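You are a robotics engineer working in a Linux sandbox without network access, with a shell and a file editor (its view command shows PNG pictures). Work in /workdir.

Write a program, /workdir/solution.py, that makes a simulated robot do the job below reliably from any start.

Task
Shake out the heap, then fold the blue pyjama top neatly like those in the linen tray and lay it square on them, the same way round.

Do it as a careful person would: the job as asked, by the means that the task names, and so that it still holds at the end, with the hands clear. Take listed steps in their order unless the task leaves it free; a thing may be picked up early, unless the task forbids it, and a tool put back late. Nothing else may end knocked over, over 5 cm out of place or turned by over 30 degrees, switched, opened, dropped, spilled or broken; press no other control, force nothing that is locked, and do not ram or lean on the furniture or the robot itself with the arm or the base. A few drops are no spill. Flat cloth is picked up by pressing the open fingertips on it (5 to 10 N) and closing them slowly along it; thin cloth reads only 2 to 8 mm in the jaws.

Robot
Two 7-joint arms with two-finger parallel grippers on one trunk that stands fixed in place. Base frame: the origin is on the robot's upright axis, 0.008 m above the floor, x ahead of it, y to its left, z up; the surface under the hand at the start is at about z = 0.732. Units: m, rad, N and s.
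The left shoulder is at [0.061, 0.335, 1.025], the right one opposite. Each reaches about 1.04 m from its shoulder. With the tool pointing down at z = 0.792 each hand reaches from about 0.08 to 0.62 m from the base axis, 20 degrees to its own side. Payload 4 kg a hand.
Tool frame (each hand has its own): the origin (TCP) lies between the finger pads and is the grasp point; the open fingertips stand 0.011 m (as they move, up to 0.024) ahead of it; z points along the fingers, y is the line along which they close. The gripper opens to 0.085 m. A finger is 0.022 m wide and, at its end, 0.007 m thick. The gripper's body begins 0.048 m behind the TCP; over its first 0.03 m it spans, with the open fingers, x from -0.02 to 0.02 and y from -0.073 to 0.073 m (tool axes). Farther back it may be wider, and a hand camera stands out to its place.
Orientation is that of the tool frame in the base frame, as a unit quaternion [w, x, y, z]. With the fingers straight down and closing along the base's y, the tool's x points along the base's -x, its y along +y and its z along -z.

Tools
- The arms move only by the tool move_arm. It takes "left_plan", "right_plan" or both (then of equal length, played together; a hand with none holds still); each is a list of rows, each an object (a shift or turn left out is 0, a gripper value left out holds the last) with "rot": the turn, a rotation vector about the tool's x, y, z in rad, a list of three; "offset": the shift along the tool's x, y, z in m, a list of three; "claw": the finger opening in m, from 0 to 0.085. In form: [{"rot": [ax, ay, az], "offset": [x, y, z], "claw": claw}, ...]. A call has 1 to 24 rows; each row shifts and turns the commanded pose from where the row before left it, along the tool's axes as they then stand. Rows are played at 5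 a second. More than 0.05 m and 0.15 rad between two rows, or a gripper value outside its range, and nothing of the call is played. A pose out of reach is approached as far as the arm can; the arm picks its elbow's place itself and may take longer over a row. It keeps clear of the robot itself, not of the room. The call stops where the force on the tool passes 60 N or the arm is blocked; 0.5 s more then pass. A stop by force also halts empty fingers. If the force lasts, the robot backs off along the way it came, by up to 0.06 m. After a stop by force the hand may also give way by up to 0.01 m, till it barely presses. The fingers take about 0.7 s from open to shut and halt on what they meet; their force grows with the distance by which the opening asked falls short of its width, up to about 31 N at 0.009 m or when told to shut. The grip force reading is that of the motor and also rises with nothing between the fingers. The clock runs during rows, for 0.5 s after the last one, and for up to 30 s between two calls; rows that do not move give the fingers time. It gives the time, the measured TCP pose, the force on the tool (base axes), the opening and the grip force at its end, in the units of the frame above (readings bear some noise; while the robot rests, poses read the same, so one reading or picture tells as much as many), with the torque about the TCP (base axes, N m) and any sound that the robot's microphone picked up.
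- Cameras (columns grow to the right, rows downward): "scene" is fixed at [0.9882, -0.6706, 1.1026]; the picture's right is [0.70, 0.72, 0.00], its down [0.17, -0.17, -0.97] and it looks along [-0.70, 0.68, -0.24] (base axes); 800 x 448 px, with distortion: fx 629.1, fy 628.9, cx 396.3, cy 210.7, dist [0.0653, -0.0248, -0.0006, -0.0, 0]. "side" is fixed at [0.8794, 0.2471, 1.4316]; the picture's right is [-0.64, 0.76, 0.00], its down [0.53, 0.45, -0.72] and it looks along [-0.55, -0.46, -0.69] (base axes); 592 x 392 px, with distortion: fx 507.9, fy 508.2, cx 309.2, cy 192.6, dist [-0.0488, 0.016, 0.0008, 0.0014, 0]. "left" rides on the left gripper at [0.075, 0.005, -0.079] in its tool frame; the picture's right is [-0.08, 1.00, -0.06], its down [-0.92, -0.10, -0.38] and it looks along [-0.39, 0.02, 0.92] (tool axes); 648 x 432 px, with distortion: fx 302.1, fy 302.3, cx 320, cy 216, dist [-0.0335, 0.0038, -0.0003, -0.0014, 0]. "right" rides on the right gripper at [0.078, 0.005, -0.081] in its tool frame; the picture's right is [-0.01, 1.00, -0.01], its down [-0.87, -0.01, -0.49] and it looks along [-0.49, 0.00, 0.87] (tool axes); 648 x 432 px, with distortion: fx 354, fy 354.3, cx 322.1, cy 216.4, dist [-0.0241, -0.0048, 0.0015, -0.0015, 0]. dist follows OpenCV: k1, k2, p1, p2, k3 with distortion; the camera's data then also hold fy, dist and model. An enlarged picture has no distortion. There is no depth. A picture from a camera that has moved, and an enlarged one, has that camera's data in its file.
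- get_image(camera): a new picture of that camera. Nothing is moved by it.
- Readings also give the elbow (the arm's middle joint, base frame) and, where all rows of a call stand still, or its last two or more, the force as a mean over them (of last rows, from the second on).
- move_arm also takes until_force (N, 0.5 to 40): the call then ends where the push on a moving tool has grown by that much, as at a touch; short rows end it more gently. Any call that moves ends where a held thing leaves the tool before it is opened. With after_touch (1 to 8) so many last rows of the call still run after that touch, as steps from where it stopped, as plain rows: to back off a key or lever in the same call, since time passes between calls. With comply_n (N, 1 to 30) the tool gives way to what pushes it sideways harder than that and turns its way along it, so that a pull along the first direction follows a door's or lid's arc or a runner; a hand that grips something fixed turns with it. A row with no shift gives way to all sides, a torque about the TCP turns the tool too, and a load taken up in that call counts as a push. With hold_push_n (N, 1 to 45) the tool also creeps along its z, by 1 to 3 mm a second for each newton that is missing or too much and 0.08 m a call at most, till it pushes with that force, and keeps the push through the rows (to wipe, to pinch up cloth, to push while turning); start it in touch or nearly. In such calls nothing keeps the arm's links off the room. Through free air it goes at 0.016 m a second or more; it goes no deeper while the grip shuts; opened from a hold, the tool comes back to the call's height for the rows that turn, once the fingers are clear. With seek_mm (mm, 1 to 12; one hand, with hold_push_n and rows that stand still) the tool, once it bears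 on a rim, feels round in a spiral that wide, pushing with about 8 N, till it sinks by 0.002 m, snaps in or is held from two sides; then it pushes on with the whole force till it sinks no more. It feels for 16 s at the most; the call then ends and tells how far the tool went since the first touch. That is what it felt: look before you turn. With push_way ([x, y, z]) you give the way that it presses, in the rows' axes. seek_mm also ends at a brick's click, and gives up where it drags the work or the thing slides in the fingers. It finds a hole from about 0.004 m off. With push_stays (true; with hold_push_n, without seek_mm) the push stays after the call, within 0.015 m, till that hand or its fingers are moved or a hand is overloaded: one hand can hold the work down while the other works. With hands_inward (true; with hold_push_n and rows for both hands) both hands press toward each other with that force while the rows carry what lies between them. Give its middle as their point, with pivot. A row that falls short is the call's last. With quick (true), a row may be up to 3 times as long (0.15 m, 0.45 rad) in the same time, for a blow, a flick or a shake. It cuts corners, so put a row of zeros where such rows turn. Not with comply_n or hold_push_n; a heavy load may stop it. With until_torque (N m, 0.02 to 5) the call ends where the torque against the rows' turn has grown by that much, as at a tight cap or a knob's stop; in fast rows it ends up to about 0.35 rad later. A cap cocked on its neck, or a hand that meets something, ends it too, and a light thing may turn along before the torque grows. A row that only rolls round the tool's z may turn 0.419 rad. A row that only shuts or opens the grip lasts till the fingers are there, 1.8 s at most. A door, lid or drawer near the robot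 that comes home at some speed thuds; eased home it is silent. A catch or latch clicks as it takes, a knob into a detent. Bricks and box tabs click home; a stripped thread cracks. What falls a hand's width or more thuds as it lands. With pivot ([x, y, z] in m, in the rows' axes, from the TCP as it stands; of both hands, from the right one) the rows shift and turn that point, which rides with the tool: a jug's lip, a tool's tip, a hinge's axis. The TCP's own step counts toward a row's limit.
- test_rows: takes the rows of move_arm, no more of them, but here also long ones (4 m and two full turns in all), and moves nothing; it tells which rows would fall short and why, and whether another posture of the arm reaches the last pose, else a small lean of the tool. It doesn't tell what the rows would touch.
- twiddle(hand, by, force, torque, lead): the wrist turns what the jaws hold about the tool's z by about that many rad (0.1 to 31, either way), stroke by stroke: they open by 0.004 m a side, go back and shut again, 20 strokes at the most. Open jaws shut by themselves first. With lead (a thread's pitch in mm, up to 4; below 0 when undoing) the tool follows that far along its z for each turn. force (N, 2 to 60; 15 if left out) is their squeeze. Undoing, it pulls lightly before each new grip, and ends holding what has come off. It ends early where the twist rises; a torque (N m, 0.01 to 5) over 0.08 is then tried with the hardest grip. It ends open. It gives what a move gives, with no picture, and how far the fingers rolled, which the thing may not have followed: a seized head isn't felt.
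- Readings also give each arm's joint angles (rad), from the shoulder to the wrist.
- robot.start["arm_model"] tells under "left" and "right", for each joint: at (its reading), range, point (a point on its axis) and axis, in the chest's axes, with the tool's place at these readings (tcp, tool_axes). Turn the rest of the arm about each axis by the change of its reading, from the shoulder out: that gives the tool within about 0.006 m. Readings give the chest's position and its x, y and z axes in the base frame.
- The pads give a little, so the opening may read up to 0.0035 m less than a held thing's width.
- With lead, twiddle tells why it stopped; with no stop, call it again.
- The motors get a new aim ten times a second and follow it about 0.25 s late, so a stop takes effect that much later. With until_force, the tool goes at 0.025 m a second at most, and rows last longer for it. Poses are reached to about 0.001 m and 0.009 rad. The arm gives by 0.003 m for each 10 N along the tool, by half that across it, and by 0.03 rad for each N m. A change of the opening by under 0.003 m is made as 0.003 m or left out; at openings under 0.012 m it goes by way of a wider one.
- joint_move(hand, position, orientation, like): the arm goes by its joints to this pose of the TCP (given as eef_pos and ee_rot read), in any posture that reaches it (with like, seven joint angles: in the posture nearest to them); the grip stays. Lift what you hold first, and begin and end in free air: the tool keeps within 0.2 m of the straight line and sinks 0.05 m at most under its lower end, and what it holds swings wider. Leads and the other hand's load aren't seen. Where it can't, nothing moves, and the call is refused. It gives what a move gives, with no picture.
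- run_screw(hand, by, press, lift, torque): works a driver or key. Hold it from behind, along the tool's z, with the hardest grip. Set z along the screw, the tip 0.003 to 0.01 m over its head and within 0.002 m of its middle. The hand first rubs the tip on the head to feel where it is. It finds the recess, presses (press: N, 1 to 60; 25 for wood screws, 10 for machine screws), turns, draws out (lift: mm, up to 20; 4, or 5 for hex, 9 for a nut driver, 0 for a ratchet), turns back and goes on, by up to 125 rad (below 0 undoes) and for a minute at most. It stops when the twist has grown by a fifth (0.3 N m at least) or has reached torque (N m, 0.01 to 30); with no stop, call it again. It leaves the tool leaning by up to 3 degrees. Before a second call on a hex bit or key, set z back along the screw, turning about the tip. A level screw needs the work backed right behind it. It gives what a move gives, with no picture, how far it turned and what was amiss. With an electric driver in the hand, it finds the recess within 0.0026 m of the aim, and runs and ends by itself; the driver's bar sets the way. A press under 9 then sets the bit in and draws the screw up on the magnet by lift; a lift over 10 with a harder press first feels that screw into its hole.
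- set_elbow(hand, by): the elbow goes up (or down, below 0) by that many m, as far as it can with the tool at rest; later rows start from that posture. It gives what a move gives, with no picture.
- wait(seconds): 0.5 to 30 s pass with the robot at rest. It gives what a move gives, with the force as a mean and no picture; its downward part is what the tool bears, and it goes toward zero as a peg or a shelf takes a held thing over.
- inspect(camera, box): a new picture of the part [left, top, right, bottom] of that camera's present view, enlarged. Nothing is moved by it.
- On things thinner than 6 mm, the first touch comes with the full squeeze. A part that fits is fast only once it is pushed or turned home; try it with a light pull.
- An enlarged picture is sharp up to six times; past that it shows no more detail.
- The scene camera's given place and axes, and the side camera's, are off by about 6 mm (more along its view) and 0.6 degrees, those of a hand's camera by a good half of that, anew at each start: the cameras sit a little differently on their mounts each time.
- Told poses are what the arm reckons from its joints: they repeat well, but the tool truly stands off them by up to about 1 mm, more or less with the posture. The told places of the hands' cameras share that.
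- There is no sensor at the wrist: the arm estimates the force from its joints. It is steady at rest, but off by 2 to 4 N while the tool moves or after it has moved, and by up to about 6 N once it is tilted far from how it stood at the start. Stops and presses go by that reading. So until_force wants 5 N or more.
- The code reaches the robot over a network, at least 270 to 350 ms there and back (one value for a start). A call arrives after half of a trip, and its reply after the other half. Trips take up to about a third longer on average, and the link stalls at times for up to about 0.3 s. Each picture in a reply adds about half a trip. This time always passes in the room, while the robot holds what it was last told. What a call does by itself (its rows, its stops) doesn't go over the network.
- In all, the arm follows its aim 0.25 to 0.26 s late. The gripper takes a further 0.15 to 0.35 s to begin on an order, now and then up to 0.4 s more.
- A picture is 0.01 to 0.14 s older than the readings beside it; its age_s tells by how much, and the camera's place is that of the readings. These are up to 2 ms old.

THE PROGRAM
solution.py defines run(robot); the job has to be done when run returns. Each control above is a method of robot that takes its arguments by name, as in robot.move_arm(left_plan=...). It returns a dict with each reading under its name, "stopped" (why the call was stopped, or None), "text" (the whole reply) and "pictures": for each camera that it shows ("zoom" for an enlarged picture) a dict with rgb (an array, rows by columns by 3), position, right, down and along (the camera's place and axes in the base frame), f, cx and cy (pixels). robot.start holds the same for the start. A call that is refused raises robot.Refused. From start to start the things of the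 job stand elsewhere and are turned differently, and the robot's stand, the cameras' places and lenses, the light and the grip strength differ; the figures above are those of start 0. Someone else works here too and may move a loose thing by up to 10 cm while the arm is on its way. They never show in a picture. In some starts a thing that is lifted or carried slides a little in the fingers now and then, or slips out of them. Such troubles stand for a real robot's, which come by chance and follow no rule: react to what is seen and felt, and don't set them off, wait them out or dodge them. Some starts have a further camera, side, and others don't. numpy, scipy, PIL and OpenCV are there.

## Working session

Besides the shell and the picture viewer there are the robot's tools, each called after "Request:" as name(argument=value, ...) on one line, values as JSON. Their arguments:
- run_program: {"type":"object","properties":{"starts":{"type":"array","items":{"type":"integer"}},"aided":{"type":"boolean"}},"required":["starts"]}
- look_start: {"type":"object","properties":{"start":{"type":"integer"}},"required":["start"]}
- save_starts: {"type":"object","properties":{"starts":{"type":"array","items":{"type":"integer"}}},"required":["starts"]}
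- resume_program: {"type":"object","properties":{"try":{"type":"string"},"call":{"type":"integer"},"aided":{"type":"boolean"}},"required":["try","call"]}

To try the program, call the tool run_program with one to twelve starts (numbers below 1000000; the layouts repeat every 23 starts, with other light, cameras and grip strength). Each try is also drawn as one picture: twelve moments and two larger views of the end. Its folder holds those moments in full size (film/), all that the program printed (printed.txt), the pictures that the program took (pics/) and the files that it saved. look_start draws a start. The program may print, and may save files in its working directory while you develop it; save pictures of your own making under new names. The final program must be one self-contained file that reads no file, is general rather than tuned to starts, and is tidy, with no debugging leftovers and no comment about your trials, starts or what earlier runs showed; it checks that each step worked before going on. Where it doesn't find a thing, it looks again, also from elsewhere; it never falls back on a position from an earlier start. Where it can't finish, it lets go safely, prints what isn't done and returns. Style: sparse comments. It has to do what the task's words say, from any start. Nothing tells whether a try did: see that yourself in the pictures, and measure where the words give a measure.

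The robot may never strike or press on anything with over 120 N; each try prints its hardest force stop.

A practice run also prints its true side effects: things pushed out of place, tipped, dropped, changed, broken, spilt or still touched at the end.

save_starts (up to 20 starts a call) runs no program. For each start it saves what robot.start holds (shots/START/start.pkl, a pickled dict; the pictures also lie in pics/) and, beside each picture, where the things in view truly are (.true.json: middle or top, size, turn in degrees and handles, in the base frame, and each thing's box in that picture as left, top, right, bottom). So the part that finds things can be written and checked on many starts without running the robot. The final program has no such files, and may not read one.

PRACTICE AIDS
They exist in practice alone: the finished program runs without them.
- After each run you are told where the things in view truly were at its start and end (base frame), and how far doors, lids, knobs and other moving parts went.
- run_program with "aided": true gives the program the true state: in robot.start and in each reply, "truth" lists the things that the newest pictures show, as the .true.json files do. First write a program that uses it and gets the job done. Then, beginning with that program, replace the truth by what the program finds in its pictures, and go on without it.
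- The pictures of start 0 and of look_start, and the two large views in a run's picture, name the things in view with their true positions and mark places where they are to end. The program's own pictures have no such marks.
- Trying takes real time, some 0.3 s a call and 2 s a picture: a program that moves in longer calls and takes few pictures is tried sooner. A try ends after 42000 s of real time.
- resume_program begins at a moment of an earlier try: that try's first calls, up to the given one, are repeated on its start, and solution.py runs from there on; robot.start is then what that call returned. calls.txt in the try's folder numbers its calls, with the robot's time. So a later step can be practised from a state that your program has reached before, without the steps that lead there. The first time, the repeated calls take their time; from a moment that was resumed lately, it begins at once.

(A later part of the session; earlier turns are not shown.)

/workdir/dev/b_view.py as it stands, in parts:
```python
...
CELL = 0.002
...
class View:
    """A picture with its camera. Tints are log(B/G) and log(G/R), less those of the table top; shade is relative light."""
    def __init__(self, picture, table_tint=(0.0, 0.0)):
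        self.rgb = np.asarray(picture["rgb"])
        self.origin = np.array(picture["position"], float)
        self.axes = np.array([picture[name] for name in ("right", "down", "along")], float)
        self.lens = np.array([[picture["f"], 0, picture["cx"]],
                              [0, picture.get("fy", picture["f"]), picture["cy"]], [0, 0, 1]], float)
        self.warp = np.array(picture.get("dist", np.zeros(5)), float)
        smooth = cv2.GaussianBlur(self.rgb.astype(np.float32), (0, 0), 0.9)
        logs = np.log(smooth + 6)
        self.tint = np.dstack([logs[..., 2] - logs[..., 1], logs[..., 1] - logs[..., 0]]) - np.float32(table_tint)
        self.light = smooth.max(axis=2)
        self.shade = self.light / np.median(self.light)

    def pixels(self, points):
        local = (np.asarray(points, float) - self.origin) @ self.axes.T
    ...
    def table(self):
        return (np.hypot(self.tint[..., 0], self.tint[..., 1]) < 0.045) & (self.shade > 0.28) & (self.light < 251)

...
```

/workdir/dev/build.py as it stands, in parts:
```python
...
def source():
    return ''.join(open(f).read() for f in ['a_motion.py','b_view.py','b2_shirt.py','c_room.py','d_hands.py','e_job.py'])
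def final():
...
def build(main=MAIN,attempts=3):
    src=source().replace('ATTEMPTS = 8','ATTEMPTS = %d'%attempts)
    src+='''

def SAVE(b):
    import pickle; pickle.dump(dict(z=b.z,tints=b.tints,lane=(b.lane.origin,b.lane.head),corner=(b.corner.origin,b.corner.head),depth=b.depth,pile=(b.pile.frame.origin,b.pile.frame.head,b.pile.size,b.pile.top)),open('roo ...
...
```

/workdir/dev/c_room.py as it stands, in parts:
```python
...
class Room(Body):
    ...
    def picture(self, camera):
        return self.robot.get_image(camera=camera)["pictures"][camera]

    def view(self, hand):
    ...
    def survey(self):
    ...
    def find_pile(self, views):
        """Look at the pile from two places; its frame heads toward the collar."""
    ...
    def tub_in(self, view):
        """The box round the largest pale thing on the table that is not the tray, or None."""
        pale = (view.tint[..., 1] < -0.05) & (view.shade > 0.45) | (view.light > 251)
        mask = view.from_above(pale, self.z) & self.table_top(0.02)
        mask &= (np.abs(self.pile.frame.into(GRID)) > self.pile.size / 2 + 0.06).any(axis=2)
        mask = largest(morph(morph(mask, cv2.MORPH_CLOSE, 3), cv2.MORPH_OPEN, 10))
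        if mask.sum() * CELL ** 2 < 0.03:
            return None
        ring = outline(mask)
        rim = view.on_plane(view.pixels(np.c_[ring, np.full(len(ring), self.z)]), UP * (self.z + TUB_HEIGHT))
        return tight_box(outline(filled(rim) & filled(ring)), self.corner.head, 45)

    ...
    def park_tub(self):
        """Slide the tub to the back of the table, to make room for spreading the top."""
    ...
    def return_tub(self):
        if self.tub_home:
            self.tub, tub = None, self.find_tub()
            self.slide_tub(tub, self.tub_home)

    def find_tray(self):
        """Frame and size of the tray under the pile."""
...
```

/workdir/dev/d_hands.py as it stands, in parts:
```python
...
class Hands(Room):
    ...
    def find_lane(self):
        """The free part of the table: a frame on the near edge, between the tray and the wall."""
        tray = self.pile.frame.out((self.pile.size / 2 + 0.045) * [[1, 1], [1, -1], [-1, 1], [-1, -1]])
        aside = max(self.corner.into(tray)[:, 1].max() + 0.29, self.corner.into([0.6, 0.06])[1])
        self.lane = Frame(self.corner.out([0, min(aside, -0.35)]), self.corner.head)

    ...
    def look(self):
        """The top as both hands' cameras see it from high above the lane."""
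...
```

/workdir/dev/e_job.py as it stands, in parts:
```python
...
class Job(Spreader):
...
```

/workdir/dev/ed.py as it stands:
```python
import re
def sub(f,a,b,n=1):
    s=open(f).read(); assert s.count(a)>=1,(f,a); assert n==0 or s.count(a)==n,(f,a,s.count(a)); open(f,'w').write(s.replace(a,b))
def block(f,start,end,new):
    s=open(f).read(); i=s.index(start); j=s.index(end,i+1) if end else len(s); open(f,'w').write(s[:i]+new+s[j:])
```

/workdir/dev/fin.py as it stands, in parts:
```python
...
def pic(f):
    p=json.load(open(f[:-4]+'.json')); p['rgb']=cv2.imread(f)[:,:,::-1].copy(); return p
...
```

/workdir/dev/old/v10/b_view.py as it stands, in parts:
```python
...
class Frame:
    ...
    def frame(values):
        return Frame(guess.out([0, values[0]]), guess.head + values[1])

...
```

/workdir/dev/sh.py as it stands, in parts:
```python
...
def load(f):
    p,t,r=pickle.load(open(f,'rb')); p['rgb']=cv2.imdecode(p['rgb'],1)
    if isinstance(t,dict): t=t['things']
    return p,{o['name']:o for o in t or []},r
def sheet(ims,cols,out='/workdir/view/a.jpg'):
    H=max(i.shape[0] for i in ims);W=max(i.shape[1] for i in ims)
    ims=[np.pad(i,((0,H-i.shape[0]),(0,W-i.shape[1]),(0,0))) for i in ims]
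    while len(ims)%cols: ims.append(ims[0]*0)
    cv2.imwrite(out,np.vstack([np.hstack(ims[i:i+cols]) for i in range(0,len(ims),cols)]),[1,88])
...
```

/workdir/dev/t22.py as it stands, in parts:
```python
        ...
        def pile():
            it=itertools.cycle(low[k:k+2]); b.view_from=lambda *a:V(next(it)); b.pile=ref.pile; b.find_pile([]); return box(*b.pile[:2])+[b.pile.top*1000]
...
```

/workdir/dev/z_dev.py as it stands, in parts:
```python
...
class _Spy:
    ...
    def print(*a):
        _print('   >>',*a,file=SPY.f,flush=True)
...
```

```bash
cd /workdir/dev; cat d_hands.py e_job.py
```

```text
Hold = namedtuple("Hold", "tip rot")
Bar = namedtuple("Bar", "x y height head span roll splay", defaults=(0, 0))
SWINGS, TILTS = np.array(list(itertools.product(range(-180, 180, 15), range(0, 80, 5))), float).T


def hold_of(pose):
    return Hold(pose.pos + TIP * pose.rot[:, 2], pose.rot)


def yaw_of(rot):
    """How a hand would be turned about the vertical if it were set upright."""
    upright = turn(unit(np.cross(rot[:, 2], -UP)) * np.arccos(np.clip(-rot[2, 2], -1, 1))) @ rot
    return heading(upright[:, 0])


def aims(heads, tilts, yaws):
    """Many tool orientations: turned to a yaw, then tilted toward a heading."""
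    return Rotation.from_euler("ZYZ", np.c_[heads, -tilts, yaws - heads], degrees=True).as_matrix() * [1, -1, -1]


class Hands(Room):
    """What the hands do with cloth."""

    def find_lane(self):
        """The free part of the table: a frame on the near edge, between the tray and the wall."""
        tray = self.pile.frame.out((self.pile.size / 2 + 0.045) * [[1, 1], [1, -1], [-1, 1], [-1, -1]])
        aside = max(self.corner.into(tray)[:, 1].max() + 0.29, self.corner.into([0.6, 0.06])[1])
        self.lane = Frame(self.corner.out([0, min(aside, -0.35)]), self.corner.head)

    def silhouette(self, views, z):
        """Where the top and its print are, for all that the views can tell; None if it is not in them."""
        masks, marks, hidden = [], [], []
        for view in views:
            blue, warm = view.blue(), (view.tint.sum(axis=2) < -0.3) | view.yellow()
            fingers = morph((view.shade < 0.46) & ~blue & ~view.table(), cv2.MORPH_OPEN, 4)
            hidden.append(~view.from_above(~morph(fingers, cv2.MORPH_DILATE, 14) | blue, z))
            masks.append(view.from_above(blue, z))
            marks.append(view.from_above(warm, z))
        blue = np.any(masks, axis=0) & np.all(np.array(masks) | hidden, axis=0)
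        blue = morph(blue & self.table_top(-0.05), cv2.MORPH_OPEN, 2)
        mark = largest(np.any(marks, axis=0) & ndimage.binary_fill_holes(largest(morph(blue, cv2.MORPH_CLOSE, 25))))
        mask = ndimage.binary_fill_holes(largest(blue | morph(mark, cv2.MORPH_DILATE, 2)))
        if mask.sum() * CELL ** 2 < 0.006:
            return None
        return Sight(mask, GRID[mark].mean(axis=0) if mark.sum() * CELL ** 2 > 0.002 else None)

    def look(self):
        """The top as both hands' cameras see it from high above the lane."""
        for ahead, aside in ((0.08, 0), (0.08, -0.2), (0.2, 0)):
            self.withdraw({"left": self.eye("left", at(self.lane.out([ahead, aside + 0.13]), self.z + 0.68), 5),
                           "right": self.eye("right", at(self.lane.out([ahead, aside - 0.15]), self.z + 0.66), 5)})
            sight = self.silhouette([self.view(hand) for hand in HANDS], self.z + 0.006)
            if sight:
                return sight
        raise Stuck("the blue top was not found")

    def close_look(self, place, z):
        """The top, lying at a height, as the right hand's camera sees it from above a place."""
        return self.silhouette([self.view_from("right", place - [0.05, 0], 0.52)], z) or self.look()

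    def now(self, hands=HANDS):
        return {hand: To(self.pos(hand), self.rot(hand)) for hand in hands}

    def hold(self, hand):
        return hold_of(self.now()[hand])

    def radial(self, hand, place):
        return heading(place[:2] - self.arms[hand].points[1, :2])

    def leans(self, hand, tip, rots, wishes):
        """The easiest of some orientations, with fingers near the wished ways: costs, orientations, arm points."""
        shoulder, fingers, camera = self.arms[hand].points[1], rots[..., 2], rots[..., 0]
        wrist = tip - (WRIST + TIP) * fingers
        span = np.linalg.norm(wrist - shoulder, axis=1)[:, None]
        along = (wrist - shoulder) / span
        upward = (UP - along * along[:, 2:]) / np.sqrt(1 - along[:, 2:] ** 2)
        level = np.clip((UPPER_ARM ** 2 + span ** 2 - FOREARM ** 2) / (2 * UPPER_ARM * span), -1, 1)
        elbow = shoulder + UPPER_ARM * (level * along + np.sqrt(1 - level ** 2) * upward)
        spines = spine(elbow, wrist, tip - TIP * fingers, fingers, camera).swapaxes(0, 1)
        forearm, hinge = (wrist - elbow) / FOREARM, np.cross(upward, along)
        straight, bent, skewed = ((fingers * axis).sum(axis=1) for axis in (forearm, np.cross(hinge, forearm), hinge))
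        wall = (self.clearance(spines) - GIRTH).min(axis=1)
        excess = [(span[:, 0] - 0.7) / 0.012, (0.3 - span[:, 0]) / 0.02, (-0.15 - straight) / 0.1,
                  (0.6 * np.abs(skewed) - bent) / 0.4, (0.06 - wall) / 0.03, (tip[2] + 0.06 - spines[:, -1, 2]) / 0.01]
        cost = (np.maximum(excess, 0) ** 2).sum(axis=0) + sum(((fingers - wish) ** 2).sum(axis=1) for wish in wishes)
        order = np.argsort(cost)[:130]
        return cost[order], rots[order], spines[order]

    def poses(self, choices):
        """The easiest poses, clear of each other, for {hand: (tip, orientations, wishes)}."""
        costs, rots, spines = zip(*(self.leans(hand, *choice) for hand, choice in choices.items()))
        best = [0]
        if len(choices) == 2:
            gaps = spatial.distance.cdist(*(points.reshape(-1, 3) for points in spines))
            gaps = gaps.reshape(spines[0].shape[:2] + spines[1].shape[:2]) - np.add.outer(GIRTH, GIRTH)[:, None]
            total = np.add.outer(*costs) + (np.maximum(0.06 - gaps.min(axis=(1, 3)), 0) / 0.025) ** 2
            best = np.unravel_index(total.argmin(), total.shape)
        return {hand: To(choices[hand][0] - TIP * rot[i, :, 2], rot[i]) for hand, rot, i in zip(choices, rots, best)}

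    def route(self, stops, tilt=None, step=0.048):
        """Legs through stops, each {hand: Hold}; the hands lean as they must, or toward a tilt if one is given."""
        legs = [self.now()]
        for holds in stops:
            choices = {}
            for hand, (tip, rot) in holds.items():
                radial, fingers = self.radial(hand, tip), rot[:, 2]
                rots = aims(np.r_[heading(fingers), radial + SWINGS], np.r_[np.degrees(np.arccos(min(-fingers[2], 1))), TILTS],
                            radial + np.clip(wrap(yaw_of(rot) - radial), -150, 150))
                choices[hand] = tip, rots, [fingers] * 3 if tilt is None else [aim(radial, tilt)[:, 2], legs[-1][hand].rot[:, 2]]
            legs.append({**self.poses(choices), "step": step})
        return legs[1:]

    def carry(self, *legs, **options):
        """Play legs with cloth in the hands that they name."""
        done = self.go(*legs, **options)
        if any(self.width(hand) < HELD for hand in HANDS if hand in legs[0]):
            raise Stuck("the top slipped from the fingers")
        if not done and not options:
            raise Stuck("the arms were stopped")

    def approach(self, poses, gap):
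        legs = {hand: self.rest(hand) for hand in HANDS}
        legs.update({hand: To(pose.pos + 0.02 * UP - 0.06 * pose.rot[:, 2], pose.rot, gap) for hand, pose in poses.items()})
        near = {hand: To(pose.pos + 0.015 * UP) for hand, pose in poses.items()}
        return {**legs, "step": 0.14}, {**near, "step": 0.025}, {**poses, "step": 0.008}

    def plan_pinch(self, places, orders=None, yaws=None, height=0.014):
        """The easiest way to bring level jaws to one or two places, with the cameras toward yaws if these are given."""
        plans = []
        for order in orders or itertools.permutations(HANDS, len(places)):
            choices = {}
            for hand, place in sorted(zip(order, places)):
                radial = self.radial(hand, place)
                heads = [yaws[hand]] if yaws else radial + np.array(sorted(range(-90, 91, 15), key=abs))
                heads, tilts = np.array(list(itertools.product(heads, range(-23 if yaws else 2, 70, 5)))).T
                choices[hand] = at(place, self.z + height), aims(heads, tilts, heads), [aim(radial, 8)[:, 2]]
            poses = self.poses(choices)
            reach = sum(dist(pose.pos, self.arms[hand].points[1]) ** 2 for hand, pose in poses.items())
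            strain = self.strain(*self.approach(poses, 0))
            if strain < 1:
                plans.append((max(strain, 0.5) + 2 * reach, poses))
        if not plans:
            raise Stuck(f"the way to the top is barred by {self.tightest}")
        return min(plans, key=lambda plan: plan[0])[1]

    def knead(self, hands, openings, force, drift=(0, 0)):
        """Move the fingers while their tips press down."""
        legs = [{hand: To(self.pos(hand) + (i + 1) / len(openings) * at(drift, 0), None, claw) for hand in hands}
                for i, claw in enumerate(openings)]
        down = unit(sum(-self.rot(hand)[2] for hand in hands))
        self.go({**{hand: To() for hand in hands}, "rows": 4}, *legs, hold_push_n=force, push_way=down.tolist())

    def pinch(self, poses, gap=0.04, drift=(0, 0)):
        """Press the open fingertips on the cloth and close them along it."""
        if not self.go(*self.approach(poses, gap)):
            raise Stuck("the hands were stopped on their way to the top")
        self.knead(poses, np.linspace(gap, 0, round(gap / 0.015) + 1)[1:], 8, drift)
        if any(self.width(hand) < HELD for hand in poses):
            raise Stuck("the fingers caught no cloth")

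    def let_go(self, hands):
        self.go({hand: To(claw=0.035) for hand in hands},
                {**{hand: To(self.pos(hand) - 0.04 * self.rot(hand)[:, 2] + 0.03 * UP) for hand in hands}, "step": 0.025})

    def stroke_off(self, bar, opening, length, rise=0.0):
        """Open the hands and back away, so that the inner fingers lay the crease down."""
        back = at(-length * way(bar.head), rise)
        self.go({hand: To(claw=opening) for hand in HANDS},
                {**{hand: To(self.pos(hand) + back) for hand in HANDS}, "step": 0.015},
                {hand: To(self.pos(hand) + back + 0.06 * UP) for hand in HANDS})

    def shake(self, leg):
        """Legs that shake what hangs from the hands at the end of a leg."""
        swings = [at(-0.07 * self.lane.axes[0], -0.05), np.zeros(3)] * 2
        return [{**{hand: To(leg[hand].pos + swing) for hand in HANDS if hand in leg}, "step": 0.14}
                for swing in swings for _ in range(2)]

    def bar(self):
        """The line between the fingertips, facing so that the left hand is on its left."""
        left, right = (self.hold(hand).tip for hand in HANDS)
        return Bar(*((left + right) / 2 - self.z * UP), wrap(heading(left - right) - 90), dist(left, right))

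    def sweep(self, bars, tilt=None, step=0.048):
        """Legs that take both hands from the first bar through the others; roll points the fingers ahead, splay inward."""
        stops = []
        for a, b in zip(bars, bars[1:]):
            count = int(max(dist(a[:3], b[:3]) / 0.14, abs(a.head - b.head) / 31)) + 1
            for x, y, height, head, span, roll, splay in np.linspace(a, b, count + 1)[1:]:
                ahead, line = at(way(head), 0), at(way(head + 90), 0)
                twist = turn(-line * np.radians(roll)) @ turn(UP * np.radians(head - bars[0].head))
                stops.append({hand: Hold([x, y, self.z + height] + side * span / 2 * line,
                                         turn(-side * ahead * np.radians(splay)) @ twist @ self.rot(hand))
                              for hand, side in SIDE.items()})
        return self.route(stops, tilt, step)


def along(bar, path, stretch=0.0, splay=0):
    """Bars ahead of a bar, each from its distance, height and roll."""
    return [Bar(*(bar[:2] + ahead * way(bar.head)), height, bar.head, bar.span + stretch, roll, splay)
            for ahead, height, roll in path]


class Spreader(Hands):
    """From a heap to a top that lies flat, front up, with its collar away from the robot."""

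    held = ()
    spreads = 0

    def over(self, ahead, aside, height, turned, span):
        return Bar(*self.lane.out([ahead, aside]), height, self.lane.head + turned, span)

    def trail(self, place, height=0.014):
        """Lift the top with one hand, shake it and draw it out across the table."""
        poses = self.plan_pinch([place], height=height)
        self.pinch(poses, 0.05)
        hand, = poses
        tip, rot = self.hold(hand)
        start, end = self.lane.out([[0.36, -0.13 * SIDE[hand] - 0.02], [0.1, 0.2 * SIDE[hand] - 0.02]])
        stops = [{hand: Hold(at(start + part * (end - start), self.z + level), rot)}
                 for part, level in ((0, 0.58), (0.1, 0.36), (0.4, 0.22), (0.7, 0.08), (1, 0.02))]
        lift = self.route([{hand: Hold(tip + 0.3 * UP, rot)}, stops[0]], 15, 0.08)
        self.carry(*lift, *self.shake(lift[-1]))
        self.carry(*self.route(stops[1:], 10))
        self.held, self.spreads = [end], 0
        self.let_go([hand])

    def hang(self, span=None):
        """Lift what both hands hold, spread it to a span or till it is taut, and shake it; gives the span."""
        bar = self.bar()
        high = self.over(0.25, -0.04, 0.5, 0, span or bar.span + 0.015)
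        self.carry(*self.sweep([bar, bar._replace(height=0.13), high], 25, 0.08))
        if span is None and high.span < 0.45:
            apart = at(self.lane.axes[1], 0) * (0.47 - high.span) / 2
            self.carry({**{hand: To(self.pos(hand) + SIDE[hand] * apart) for hand in HANDS}, "step": 0.0025}, until_force=5)
            high = high._replace(span=self.bar().span - 0.012)
        slack = self.sweep([self.bar(), high._replace(span=high.span - 0.015)], 25)
        self.carry(*slack, *self.shake(slack[-1]))
        return high.span

    def lay(self, path, turned, span):
        self.carry(*self.sweep([self.bar(), *(self.over(*place, turned, span) for place in path)], 10))
        self.held = [self.hold(hand).tip[:2] for hand in HANDS]
        self.let_go(HANDS)

    def spread(self, places):
        self.pinch(self.plan_pinch(places), 0.05)
        self.spreads += 1
        span = self.hang()
        aside = min(0, 0.19 - span / 2)
        self.lay([(0.46, aside, 0.45), (0.44, aside, 0.3), (0.2, aside, 0.07), (0.07, aside, 0.02)], 0, span)

    def print_is_ahead(self, span):
        """Show the top, hanging by its hem, to the scene camera: is its front on the side away from the robot?"""
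        toward = self.lane.into(self.robot.start["pictures"]["scene"]["position"]) - [0.26, 0]
        turned = np.clip(wrap(heading(toward) + 45, 180) - 45, -90, 0)
        bar = self.over(0.26, -0.03, 0.43, turned, span)
        self.carry(*self.sweep([self.bar(), bar], 20, 0.07))
        view = View(self.picture("scene"))
        across, up = np.meshgrid(np.linspace(-0.07, 0.07, 29), np.linspace(-0.06, 0.06, 25) + HEM[0] - PRINT)
        points = at(bar, self.z + bar.height) + across[..., None] * at(way(bar.head + 90), 0) + up[..., None] * UP
        tints = cv2.remap(view.tint.sum(axis=2), view.pixels(points).astype(np.float32), None, cv2.INTER_LINEAR)
        print("print share", (tints < -0.15).mean(), (tints > 0.2).mean(), turned)  # DBG
        return ((tints < -0.15).mean() > 0.06) == (toward @ way(turned) > 0)

    def spread_by_hem(self, places, front_up):
        """Lay the top front up: along the lane if it hangs that way round, or else across it."""
        self.pinch(self.plan_pinch(places, [HANDS] if front_up else None), 0.036)
        span = self.hang(2 * HEM[1] - 0.032)
        if front_up or self.print_is_ahead(span):
            self.lay([(0.47, -0.015, 0.44), (0.45, -0.015, 0.33), (0.15, -0.01, 0.08), (0.042, -0.01, 0.035)], 0, span)
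        else:
            self.lay([(0.25, 0.205, 0.43), (0.25, 0.2, 0.33), (0.25, -0.08, 0.08), (0.25, -0.18, 0.035)], -90, span)

    def spread_by_shoulders(self, mask, frame):
        """Let the hem and sides fall open, and lay the top as it lay."""
        points = GRID[depth_in(mask) > 0.016]
        shoulders = frame.out((SHOULDER - [PRINT, 0]) * [[1, 1], [1, -1]])
        places = points[spatial.distance.cdist(shoulders, points).argmin(axis=1)]
        self.pinch(self.plan_pinch(places, [HANDS]), 0.04)
        span = self.hang(dist(*places) - 0.005)
        self.lay([(0.0, 0, 0.42), (0.015, 0, 0.31), (0.285, 0, 0.09), (0.385, 0, 0.045)], 0, span)

    def is_free(self, place):
        """Whether a place is on the bare table, clear of its edge, the wall, the parked tub and the tray."""
        off_tray = (np.abs(self.pile.frame.into(place)) > self.pile.size / 2 + 0.08).any()
        return off_tray and 0.005 < self.corner.into(place)[0] < 0.5 and self.clearance(at(place, self.z)) > 0.055

    def open_up(self, mask, misses):
        """One step from however the top lies toward lying open; another one after each miss."""
        def fresh(place):
            return min([dist(place, other) for other in self.held], default=1)

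        def promise(corner):
            return fresh(corner[0]) - 0.5 * corner[1]

        found = sorted((corner for corner in corners(mask) if self.is_free(corner[0])), key=promise, reverse=True)
        if not found or misses % 4 == 3:
            place = GRID.reshape(-1, 2)[depth_in(mask).argmax()]
            return self.trail(place, 0.035 if self.is_free(place) else self.pile.top - self.z + 0.024)
        hem = square_end(mask, [place for place, _ in found if fresh(place) > 0.04])
        if hem and misses < 2:
            return self.spread_by_hem(hem_places(mask, hem), False)
        pairs = [(a, b) for a, b in itertools.combinations(found, 2) if dist(a[0], b[0]) > 0.28 and fresh(a[0]) > 0.1]
        if self.held and pairs and misses < 2 and self.spreads < 2:
            a, b = max(pairs, key=lambda pair: dist(pair[0][0], pair[1][0]) + 0.4 * sum(map(promise, pair)))
            return self.spread([a[0], b[0]])
        return self.trail(found[misses // 2 % len(found)][0])

    def flatten(self):
        """Gives the sight of the flat top and its frame."""
        misses, leeway = 0, 0.0
        for _ in range(16):
            sight = self.look()
            frame = front_frame(sight)
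            turned = abs(wrap(frame.head - self.lane.head)) if frame else 180
            by_hem = frame and self.held and frame.into(self.held[0])[0] < 0
            smoothed = leeway > (0.007 if by_hem else 0)
            if smoothed and turned < 15 and rumple(sight, frame) < leeway and self.is_free(frame.out([0.12, 0.08])):
                return sight, frame
            try:
                hem = hem_places(sight.mask, frame) if frame else ()
                if turned > 115 or misses > 1:
                    self.open_up(sight.mask, misses)
                elif turned < 45 and (by_hem or not all(map(self.is_free, hem))):
                    self.spread_by_shoulders(sight.mask, frame)
                    leeway += 0.003
                else:
                    self.spread_by_hem(hem, True)
                misses = 0
            except Stuck as error:
                print("Trying again:", error)
                misses += 1
                self.put_down()
        raise Stuck("the top could not be spread out flat")

    def put_down(self):
        """Lower whatever the hands still hold onto the table and let go."""
        hands = [hand for hand in HANDS if HELD < self.width(hand) < 0.018 and self.hold(hand).tip[2] > self.z + 0.09]
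        with contextlib.suppress(Stuck):
            if len(hands) == 1:
                hand, = hands
                self.withdraw({OTHER[hand]: self.rest(OTHER[hand])})
                self.go(*self.route([{hand: Hold(at(self.lane.out([0.25, aside * SIDE[hand]]), self.z + height), self.rot(hand))}
                                     for aside, height in ((-0.1, 0.5), (0.15, 0.03))], 10))
                self.held = [self.hold(hand).tip[:2]]
            elif hands:
                self.go(*self.sweep([self.bar(), self.bar()._replace(height=0.09)], 10))
        with contextlib.suppress(Stuck):
            self.let_go(HANDS)


class Job(Spreader):
    def take_crease(self, mask, crease, yaws, inward, gap, thickness, drift=0):
        """Pinch all layers at both ends of a crease, a frame that faces the part which is to stay on top."""
        points = crease.into(GRID[mask])
        line = points[np.abs(points[:, 0]) < 0.005, 1]
        places = crease.out([[0, line.max() - inward], [0, line.min() + inward]])
        self.pinch(self.plan_pinch(places, [HANDS], dict(zip(HANDS, yaws)), 0.008), gap, drift * gap / 2 * crease.axes[0])
        thin = [hand for hand in HANDS if self.width(hand) < thickness]
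        if thin:
            self.knead(thin, gap * np.array([0.5, 1, 0.75, 0.5, 0.25, 0]), 10)
        return self.bar()

    def tuck(self, mask, frame, side):
        """Lift a side of the top along the axis of a frame and lay it down with the sleeve beneath."""
        depth = 0.0225
        bar = self.take_crease(mask, Frame(frame.origin, frame.head - 90 * side), [frame.head] * 2, 0.028, 2 * depth, 0.003, 1)
        radius = self.pile.size[1] - 0.01 - depth
        up = [(radius * (1 - cos), 1.08 * radius * sin, 0) for cos, sin in map(way, (25, 50, 80))]
        down = [(0.068, 0.118, 10), (0.075 - depth, 0.07 - depth, 25), (0.02, 0.022, 25), (0, 0.017, 12)]
        legs = self.sweep([bar, *along(bar, up + down, 0.01)], step=0.027)
        self.carry(*legs[:3])
        self.carry(*legs[3:])
        self.stroke_off(bar, 0.02, depth + 0.03, 0.005)
        return self.look()

    def tuck_sides(self, sight, frame, leeway):
        """Fold both sides under; if an edge does not come out straight and in its place, shake the top open again."""
        width, taper = self.pile.size[1] - 0.012, 1
        crease = Frame(frame.out([0, width / 2 - 0.007]), frame.head - taper)
        for side in (1, -1):
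            sight = self.tuck(sight.mask, crease, side)
            if sight.mark is None:
                raise Stuck("a side fell over the front")
            ahead, aside = edge_of(sight.mask, crease, side).T
            slope, level = stats.theilslopes(aside, ahead)[:2]
            edge = Frame(crease.out([0, level]), crease.head + heading([1, slope]))
            bulge, offset = np.abs(aside - level - slope * ahead).max(), edge.into(sight.mark)[1] + side * width / 2
            flaws = [bulge, 0.75 * offset, 0.12 * slope]
            print("edge", np.array([level, *flaws]))  # DBG
            if np.abs(flaws).max() > leeway:
                self.spread_by_shoulders(sight.mask, Frame(sight.mark, frame.head))
                self.spread_by_hem(hem_places(self.look().mask, self.lane), True)
                raise Stuck("a side was not folded straight")
            crease = Frame(edge.out([0, 0.004 - width]), edge.head + 2 * taper)
        self.held = ()

    def stack(self):
        """Lift the strip by its middle, so that it folds in half, and lay it on the pile."""
        self.find_pile([])
        SAVE(self)  # DBG
        pile, depth = self.pile, 0.0275
        length = pile.size[0] + 0.007
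        top = (self.feel("right", pile.frame.out([-0.04, 0]), pile.top) or pile.top) - self.z
        self.pile = pile._replace(top=self.z + top)
        mask = self.close_look(self.lane.out([0.28, 0]), self.z + 0.012).mask
        frame, size = tight_box(outline(mask), self.lane.head)
        print("strip", size, frame.head, mask.sum() * CELL ** 2 / size.prod(), top, pile.top - self.z)  # DBG
        if np.abs(size / [2, 1] - pile.size).max() > 0.035:
            raise Stuck("the top does not lie as it was folded")
        ahead, aside = frame.into(GRID[mask]).T
        crease = Frame(frame.out([ahead[np.abs(aside) < 0.015].max() - length, 0]), frame.head)
        bar = self.take_crease(mask, crease, frame.head + np.array([90, -90]), 0.03, 2 * depth, 0.0055)
        end = Bar(*pile.frame.out([depth - 0.011 - pile.size[0] / 2, 0]), 0, wrap(pile.frame.head), bar.span)
        drop = length + 0.005 - depth
        # Hanging slack between splayed hands, the sides stay tucked in.
        slack = -0.006, 25
        up = along(bar, [(0, drop / 2 + 0.02, 0), (0, drop + 0.03, 0), (0, top + drop + 0.04, 15)], *slack)
        down = along(end, [(drop + 0.005, top + drop + 0.04, 35), (drop, top + drop, 40), (0.56 * drop, top + 0.6 * drop, 30)], *slack)
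        taut = along(end, [(0.025, top + 0.042, 20), (0, top + 0.027, 20)], 0.014)
        legs = self.sweep([bar, *up, *down, *taut], step=0.026)
        self.carry(*legs[:3])
        self.carry(*legs[3:])
        self.stroke_off(end, 0.032, depth + 0.035, 0.012)

    def pat(self):
        """Press the folded top flat with light touches."""
        self.retire()
        for place in self.pile.frame.out(list(itertools.product((0.045, 0, -0.045), (-0.045, 0.045)))):
            high, above, low = ({"right": To(at(place, self.pile.top + height), aim(self.pile.frame.head, 0), 0.035), "step": step}
                                for height, step in ((0.1, 0.14), (0.075, 0.14), (0.015, 0.005)))
            self.go(high, above)
            self.go(low, until_force=7)
            self.go(above)

    def untidiness(self):
        """How far the top on the pile is from neat, as a share of what is allowed."""
        sight = self.close_look(self.pile.frame.origin, self.pile.top + 0.012)
        if sight.mark is None:
            return np.inf
        frame, size, ring = self.pile.frame, self.pile.size + 0.014, outline(sight.mask)
        sides = [side * edge_of(sight.mask, frame, side)[:, 1] for side in (1, -1)]
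        sides.append(edge_of(sight.mask, Frame(frame.origin, frame.head + 90), 1)[:, 1])
        low, high = frame.into(ring).min(axis=0), frame.into(ring).max(axis=0)
        centre = (low[1] + high[1]) / 2
        mark = frame.into(sight.mark) - [high[0] + PRINT - COLLAR[0], centre]
        collar = collar_middle(sight.mask, frame) - centre
        flaws = np.r_[np.r_[high - size / 2, -low - size / 2, high - low - size, mark] / 0.025, collar / 0.02,
                      [(edge.max() - np.median(edge)) / 0.015 for edge in sides]]
        print("untidy", flaws)  # DBG
        PEEK()  # DBG
        return np.abs(flaws).max()

    def work(self):
        self.find_pile(self.survey().values())
        limit = 0.85
        for attempt in range(ATTEMPTS):
            try:
                self.return_tray()
                if not self.tub:
                    self.park_tub()
                self.find_lane()
                SAVE(self)  # DBG
                self.tuck_sides(*self.flatten(), 0.014 + 0.001 * attempt)
                self.find_pile([])
                tray = self.push_tray(self.lane.out([self.lane.into(self.pile.frame.origin)[0], -0.32]))
                self.stack()
                self.pat()
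                if self.untidiness() < limit and dist(self.find_tray()[0].origin, tray.origin) < 0.012:
                    return
                print("Trying again: the top does not lie neatly on the pile")
                limit += 0.05
            except FAILURES as error:
                print("Trying again:", error)
                self.put_down()
        raise Stuck("the top does not lie neatly folded on the pile")

    def retire(self):
        self.withdraw({hand: self.rest(hand) for hand in HANDS})
```

```bash
cd /workdir/dev; cat z_dev.py t30.py t31.py t32.py t33.py; cat end.py; ls ../shots | wc -l; ls ../runs | tail -15
```

```text
import time as _time, pickle as _pickle
np.set_printoptions(precision=3,suppress=True,linewidth=250)
class _Spy:
    def __init__(s,robot):
        s.r=robot; s.Refused=robot.Refused; s.start=dict(robot.start); s.n=0; s.t0=_time.time(); s.things={}; s.f=open('log.txt','w')
        s.note(robot.start)
    def note(s,r):
        t=r.get('truth')
        if isinstance(t,dict): t=t.get('things')
        for o in t or []: s.things[o['name']]=o
    def __getattr__(s,name):
        def f(**kw):
            r=getattr(s.r,name)(**kw); s.n+=1; s.note(r)
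            line=f"#{s.n} [{_time.time()-s.t0:.0f}s] t={r.get('time')} {name} "+' '.join(f'{k}={len(v) if k.endswith("plan") else v}' for k,v in kw.items() if k not in('like','orientation','position'))
            for c,p in r.get('pictures',{}).items():
                q=dict(p); q['rgb']=cv2.imencode('.png',p['rgb'])[1]
                _pickle.dump((q,r.get('truth'),{k:v for k,v in r.items() if k not in('pictures','truth','text')}),open(f'shot_{s.n:03d}_{kw.get("camera",c)}.pkl','wb'))
            if name not in('get_image','inspect','test_rows'):
                for h in HANDS:
                    if h+'_plan' in kw or kw.get('hand')==h or name=='wait':
                        line+=f" | {h[0].upper()} {np.array(r[h+'_eef_pos'])} F{np.array(r[h+'_contact_force'])} w{r[h+'_width']*1000:.1f} ey{r[h+'_elbow'][1]:.2f} q{np.round(r[h+'_joint angles'],1)}"
                for l in r['text'].split('\n'):
                    if not l.startswith(('left_','right_','time','chest','left joints allow','right joints allow','truth','stops so')): line+='\n      !! '+l[:200]
            s.f.write(line+'\n'); s.f.flush()
            return r
        return f
_run=run
_print=print
def run(robot):
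    global print, SPY
    SPY=_Spy(robot)
    def print(*a):
        _print('   >>',*a,file=SPY.f,flush=True)
    try: _run(SPY)
    except Exception:
        import traceback; print(traceback.format_exc()); _print(traceback.format_exc()[-400:])
    _print('real',round(_time.time()-SPY.t0))
"""setup perception replayed on the pictures of runs"""
from fin import *
import vis0
TR={}
for s in map(int,os.listdir('../shots')): TR.setdefault(s%23,{}).update(vis0.truth(s))
def files(run): return sorted(glob.glob(run+'/pics/*_left.png')+glob.glob(run+'/pics/*_right.png'),key=lambda f:int(os.path.basename(f).split('_')[0]))[4:]
hand=lambda f:f.split('_')[-1][:-4]
height=lambda f:json.load(open(f[:-4]+'.json'))['position'][2]
def setup(run,gain=1):
    s=int(run.split('start')[-1]); t=TR[s%23]; fs=files(run)
    b=ns['Job'].__new__(ns['Job']); b.z=.738; b.tints={}; b.pile=None; b.tub=None
    def V(f):
        p=pic(f); p['rgb']=np.clip(p['rgb']*float(gain),0,255).astype(np.uint8); b.picture=lambda c:p; return b.view(hand(f))
    views={hand(f):V(f) for f in fs[:3]}; g=t['folded green pyjama top']; b.z=g['foot_top_z'][1]-.0445; b.find_table(views)
    low=[f for f in fs[3:] if hand(f)=='right'][:2]; it=itertools.cycle(low); asked=[]
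    def vf(h,place,*a): asked.append(place); return V(next(it))
    b.view_from=vf
    try: b.find_pile(views.values()); b.find_lane()
    except ns['Stuck']: pass
    return b,V,t,fs,asked
if __name__=='__main__':
  np.set_printoptions(precision=0); R=[]
  for run in sys.argv[2:]:
    b,V,t,fs,asked=setup(run,float(sys.argv[1])); g=t['folded green pyjama top']; name=run.split('runs/')[1]
    miss=dist(np.array(asked[0])+[.085,.1],g['centre'][:2])*1000
    if not b.pile: print(name,'no pile; first guess off by',miss); continue
    p=b.pile; r=[miss,*(p.frame.origin-g['centre'][:2])*1000,p.frame.head-g['yaw']-90,*p.size*1000,(p.top-b.z)*1000,b.depth*1000]
    fl=[f for f in fs[3:] if hand(f)=='left' and abs(height(f)-b.z-.55)<.04 and int(os.path.basename(f)[:3])<28][-1:]
    for f in fl:
        q=b.tub_in(V(f)); o=t.get('wash tub')
        r+=[*((q[0].origin-o['centre'][:2])*1000 if o else (0,0)),*q[1]*1000] if q else [0]*4
    if len(r)==12: R.append((name,r))
  A=np.array([r for _,r in R]); m=np.median(A,0); print(len(A),m,A.std(0))
  for (n,r),a in zip(R,A):
      if (np.abs(a-m)>[40,8,8,4,7,7,12,60,15,15,15,15]).any(): print(n,a)
from t30 import *
ims=[]
for a in sys.argv[1:]:
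    run,g,k=a.split(':'); b,V,t,fs,asked=setup('../runs/'+run,float(g)); f=[f for f in fs if hand(f)=='right'][int(k)]; view=V(f)
    mark=ndimage.binary_fill_holes(largest(morph(view.yellow(),cv2.MORPH_OPEN,1))); ring=morph(mark,cv2.MORPH_DILATE,7)&~morph(mark,cv2.MORPH_DILATE,3)
    tint=np.median(view.tint[ring],0); along, across = view.tint @ unit(tint), view.tint @ unit([-tint[1], tint[0]])
    cloth = (along > 0.55 * np.linalg.norm(tint)) & (np.abs(across) < 0.4 * along) & (view.shade > 0.37)
    print(a,b.tints['right'],np.median(view.light),tint,np.median(view.tint[mark],0),np.median(view.rgb[mark],0),np.median(view.rgb[ring],0))
    im=view.rgb[:,:,::-1].copy(); o=im.copy(); o[cloth]=(0,120,0); o[view.yellow()]=(0,0,255)
    ims.append(cv2.resize(np.vstack([im,o]),None,fx=.55,fy=.55,interpolation=cv2.INTER_AREA))
sheet(ims,len(ims))
"""close looks (strip, packet) of final runs"""
from t30 import *
ims=[]
for run in sys.argv[1:]:
    b,V,t,fs,asked=setup(run)
    for f in fs:
        if hand(f)=='right' and abs(height(f)-b.z-.52)<.012:
            v=V(f); im=v.rgb[:,:,::-1].copy(); s=b.silhouette([v],b.z+.012)
            if s: r=outline(s.mask); cv2.polylines(im,[v.pixels(np.c_[r,[b.z+.012]*len(r)]).astype(np.int32)],True,(0,0,255),1); print(f[-28:],tight_box(r,b.lane.head)[1]*1000,round(tight_box(r,b.lane.head)[0].head-b.lane.head))
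            im=im[:380,150:500].copy(); cv2.putText(im,f.split('start')[-1][:-10],(3,20),0,.7,(0,0,255),2); ims.append(cv2.resize(im,None,fx=.75,fy=.75,interpolation=cv2.INTER_AREA))
sheet(ims,7)
from fin import *
R=[]
for s,r in starts().items():
    for k,c in enumerate(('left','right','scene')):
        v=View(pic(f'{r}/pics/000_{c}.png'))
        l=v.from_above(v.light,.738); a=(np.abs(GRID-[.6,-.1])<[.12,.45]).all(2)&(l>0.6*np.median(v.light))
        t=v.from_above(v.tint,.738)[a][::40]; al=spatial.distance.cdist(t,t)<.02; m=al[al.sum(1).argmax()]
        g=cv2.GaussianBlur(v.rgb.mean(2),(0,0),.6); G=lambda x:np.hypot(*np.gradient(x))
        sharp=np.percentile(G(g),99.7)/np.percentile(G(cv2.GaussianBlur(g,(0,0),3)),99.7)
        noise=np.median(np.abs(v.tint-cv2.GaussianBlur(v.tint,(0,0),3)))*100
        R.append([s,k,np.median(v.light),*t[m].mean(0),t[m].mean(0).sum(),sharp,noise])
R=np.array(R); np.save('levels2.npy',R)
for k in range(3):
    Q=R[R[:,1]==k]; print(k,len(Q))
    for i,n in enumerate('level t0 t1 sum sharp noise'.split(),2):
        o=np.argsort(Q[:,i]); print('  ',n,*('%d:%.3g'%(Q[j,0],round(Q[j,i],2)) for j in [*o[:3],o[len(o)//2],*o[-3:]]))
"""end state of unaided runs: packet against the top of the pile (placed by the tray in the same picture)"""
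from t30 import *
np.set_printoptions(precision=0)
ims=[]
for run in sys.argv[1:]:
    b,V,t,fs,asked=setup(run); name=run.split('start')[-1]; g=t['folded green pyjama top']; o=t['linen tray']
    if not b.pile: print(name,'-'); continue
    v=V([f for f in fs if hand(f)=='right'][-1]); b.view_from=lambda *a:v; tray,ts=b.find_tray()
    home=Frame(o['centre'],o['yaw']+90); fr=Frame(tray.out(home.into(g['centre'])),tray.head+g['yaw']-o['yaw']); W,L=g['size'][:2]
    a=np.arange(.16,-.16,-.001); U,Wd=np.meshgrid(a,a,indexing='ij'); P=fr.out(np.stack([U,Wd],-1))
    px=v.pixels(np.dstack([P,np.full(U.shape,g['foot_top_z'][1]+.012)])).astype(np.float32)
    im=cv2.remap(v.rgb[:,:,::-1].copy(),px,None,cv2.INTER_CUBIC)
    m=cv2.remap(v.blue().astype(np.float32),px,None,cv2.INTER_LINEAR)>.5
    if m.sum()<15000: print(name,'not on the pile'); continue
    m=ndimage.binary_fill_holes(largest(morph(morph(m,cv2.MORPH_OPEN,2),cv2.MORPH_CLOSE,8)))
    pts=np.c_[U[m],Wd[m]]; box,size=tight_box(pts,0); q=box.into(pts)
    def prof(i,sg): 
        e=[(sg*q[abs(q[:,1-i]-u)<.002,i]).max() for u in np.linspace(-.42,.42,40)*size[1-i]]; return max(e)-np.median(e)
    e=np.array([pts[:,0].max()-L/2,-pts[:,0].min()-L/2,pts[:,1].max()-W/2,-pts[:,1].min()-W/2])*1000
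    s=b.silhouette([v],g['foot_top_z'][1]+.012)
    print('%-5s'%name,'size',(size-[L,W])*1000,'turn %.0f'%box.head,'fill %.2f'%(m.sum()*1e-6/size.prod()),'edges',e,'out',np.array([prof(1,1),prof(1,-1),prof(0,-1)])*1000,
          'collar %.0f'%((collar_middle(s.mask,fr)-box.origin[1])*1000),'tray moved %.0f mm %.0f deg'%(dist(tray.origin,home.origin)*1000,tray.head-home.head),ts*1000)
    cv2.rectangle(im,(int(160-W*500),int(160-L*500)),(int(160+W*500),int(160+L*500)),(0,0,255),1); cv2.putText(im,name,(3,14),0,.5,(0,0,255),1); ims.append(im)
sheet(ims,min(6,len(ims)))
205
037_start61
037_start63
037_start77
038_start139
038_start142
038_start143
038_start145
038_start148
038_start151
038_start154
038_start156
038_start157
038_start20
038_start21
038_start22
```

```bash
cd /workdir/dev; python3 - <<'E'
from ed import *
sub('e_job.py','width, taper = self.pile.size[1] - 0.012, 1','width, taper = self.pile.size[1] - 0.01, 1')
sub('e_job.py','width / 2 - 0.007','width / 2 - 0.006')
sub('e_job.py','limit += 0.05','limit += 0.03')
import numpy as np
R=np.load('levels2.npy')
for k in range(3):
    Q=R[R[:,1]==k]; o=np.argsort(Q[:,2]); print(k,len(Q),[(int(Q[j,0]),int(Q[j,2])) for j in [*o[:6],o[len(o)//2],*o[-10:]]])
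E
cat fin.py sh.py; ls ../shots/2042/pics; python3 sh.py 2 648 ../shots/2042/pics/000_left.png ../shots/2042/pics/000_right.png ../shots/2067/pics/000_left.png ../shots/2067/pics/000_right.png
```

```text
0 228 [(143, 72), (2022, 118), (2023, 118), (59, 119), (2036, 124), (2077, 125), (8, 158), (33, 193), (25, 196), (2088, 199), (2089, 199), (151, 202), (2081, 202), (2030, 204), (2038, 206), (93, 218), (2042, 232)]
1 228 [(2077, 101), (2044, 117), (2000, 117), (2078, 118), (3, 119), (7, 120), (6, 160), (2005, 196), (33, 196), (5, 198), (2038, 199), (2020, 200), (119, 204), (2081, 205), (108, 208), (84, 223), (2067, 238)]
2 228 [(2098, 74), (128, 105), (14, 115), (108, 117), (2002, 120), (2022, 120), (143, 155), (2095, 193), (70, 193), (2005, 197), (104, 197), (125, 198), (92, 198), (124, 199), (2035, 200), (2064, 202), (2020, 220)]
"""pictures of any run or saved start"""
from data import *
import json
exec(''.join(l for l in open('/workdir/dev/e_job.py') if '# DBG' not in l),ns); ns['print']=lambda *a:0
np.set_printoptions(precision=2,suppress=True,linewidth=200)
def pic(f):
    p=json.load(open(f[:-4]+'.json')); p['rgb']=cv2.imread(f)[:,:,::-1].copy(); return p
def starts():
    d={}
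    for r in sorted(glob.glob('../runs/0*_start*'))[::-1]+glob.glob('../shots/*'):
        if os.path.exists(r+'/pics/000_left.png') and os.path.exists(r+'/pics/000_scene.png'): d[int(re.findall(r'\d+',r)[-1])]=r
    return dict(sorted(d.items()))
import sys,glob,pickle,cv2,numpy as np,os
def load(f):
    p,t,r=pickle.load(open(f,'rb')); p['rgb']=cv2.imdecode(p['rgb'],1)
    if isinstance(t,dict): t=t['things']
    return p,{o['name']:o for o in t or []},r
def sheet(ims,cols,out='/workdir/view/a.jpg'):
    H=max(i.shape[0] for i in ims);W=max(i.shape[1] for i in ims)
    ims=[np.pad(i,((0,H-i.shape[0]),(0,W-i.shape[1]),(0,0))) for i in ims]
    while len(ims)%cols: ims.append(ims[0]*0)
    cv2.imwrite(out,np.vstack([np.hstack(ims[i:i+cols]) for i in range(0,len(ims),cols)]),[1,88])
if __name__=='__main__':
    cols=int(sys.argv[1]);w=int(sys.argv[2]);ims=[]
    for f in sys.argv[3:]:
        im=load(f)[0]['rgb'][:,:,::-1] if f.endswith('pkl') else cv2.imread(f)
        im=cv2.resize(im,(w,w*im.shape[0]//im.shape[1]),interpolation=cv2.INTER_AREA)
        cv2.putText(im,f.split('start')[-1].replace('shot_','')[:-4],(3,14),0,.5,(0,0,255),1)
        ims.append(im)
    sheet(ims,cols)
000_left.json
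000_left.png
000_left.true.json
000_right.json
000_right.png
000_right.true.json
000_scene.json
000_scene.png
000_scene.true.json
000_side.json
000_side.png
000_side.true.json
```

View /workdir/view/a.jpg

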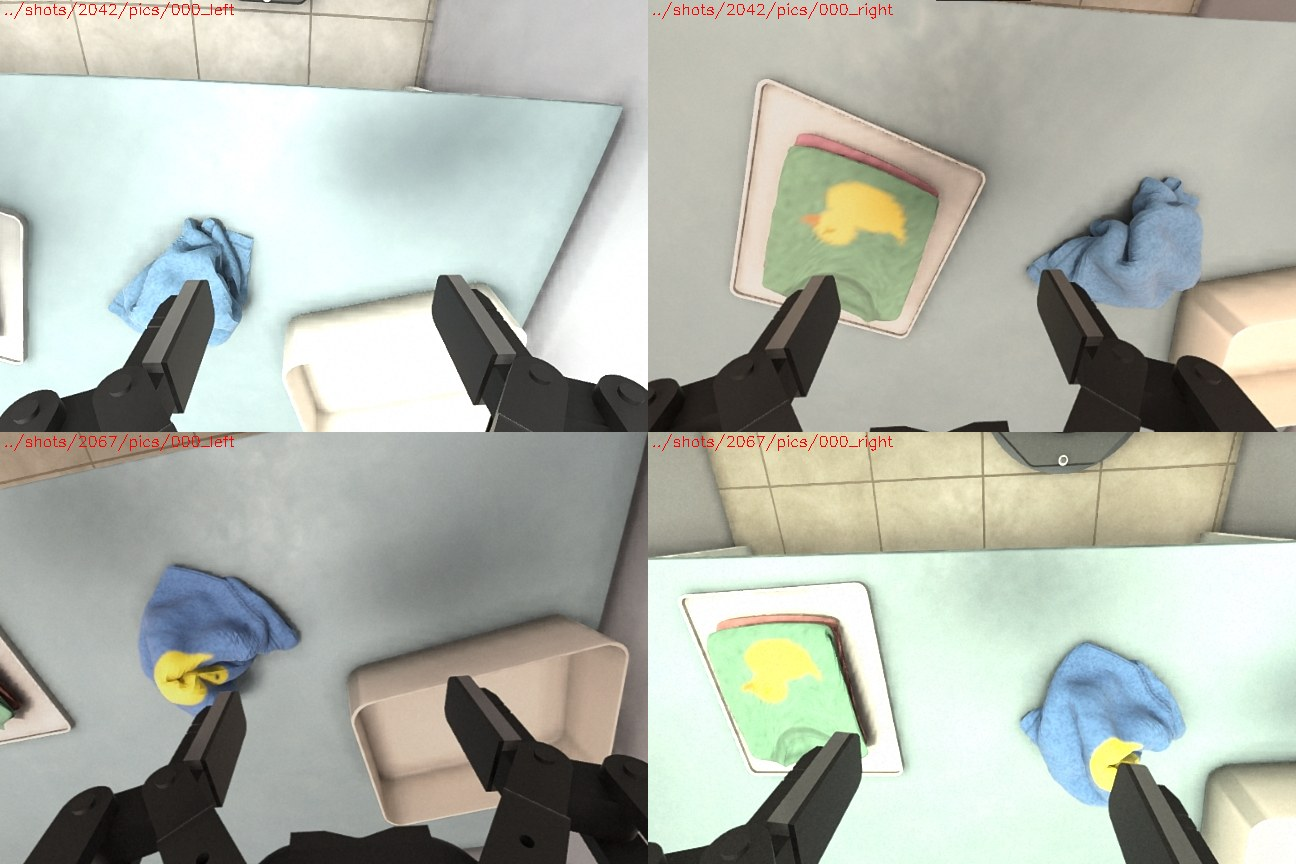

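```bash
cd /workdir/dev; python3 - <<'E'
from fin import *
ims=[]
for f in ('../shots/2042/pics/000_left.png','../shots/2067/pics/000_right.png',glob.glob('../runs/*_start84/pics/000_right.png')[-1],glob.glob('../runs/*_start93/pics/000_left.png')[-1]):
    v=View(pic(f)); s=cv2.GaussianBlur(v.rgb.astype(np.float32),(0,0),.9)
    im=v.rgb[:,:,::-1].copy(); im[v.light>251]=(0,200,255); im[s[...,0]>251]=(0,0,255); im[s.min(2)>253.5]=(128,0,128); ims.append(cv2.resize(im,None,fx=.7,fy=.7))
sheet(ims,2)
E
```

```text
(no output)
```

View /workdir/view/a.jpg

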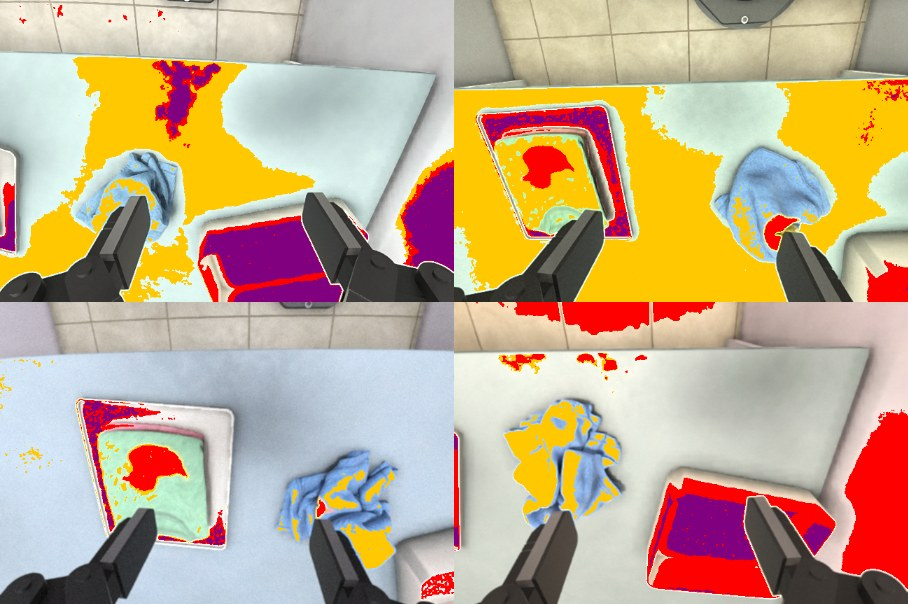

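```bash
cd /workdir/dev; python3 - <<'E'
from ed import *
sub('b_view.py',"        self.shade = self.light / np.median(self.light)\n","        self.shade = self.light / np.median(self.light)\n        self.glare = smooth[..., 0] > 251\n")
sub('b_view.py',"& (self.light < 251)","& ~self.glare")
sub('c_room.py',"| (view.light > 251)","| view.glare")
from build import *
build('''

def run(robot):
    b=Job(robot)
    b.find_pile(b.survey().values())
    print('table',b.corner.origin,b.corner.head,b.depth,b.z,'pile',b.pile.frame.origin,b.pile.frame.head,b.pile.size,b.pile.top-b.z)
    b.park_tub(); b.find_lane(); SAVE(b)
    s=b.look(); print('top',s.mask.sum()*CELL**2,s.mark)
    t,size=b.find_tray(); print('tray',t.origin,t.head,size)
    b.picture('scene')
    b.return_tub()
''')
E
python3 t30.py 1 ../runs/038_start*
```

```text
038_start154 no pile; first guess off by 7.1530283627141475
11 [ 10.  -2.   3.   0. 213. 176.  41. 801.   0.   2. 253. 321.] [ 3.  3.  3.  0.  1.  1.  3.  5.  3.  7.  3. 10.]
038_start145 [ 13.  -6.  -1.   0. 212. 176.  43. 801.   6. -22. 253. 288.]
```

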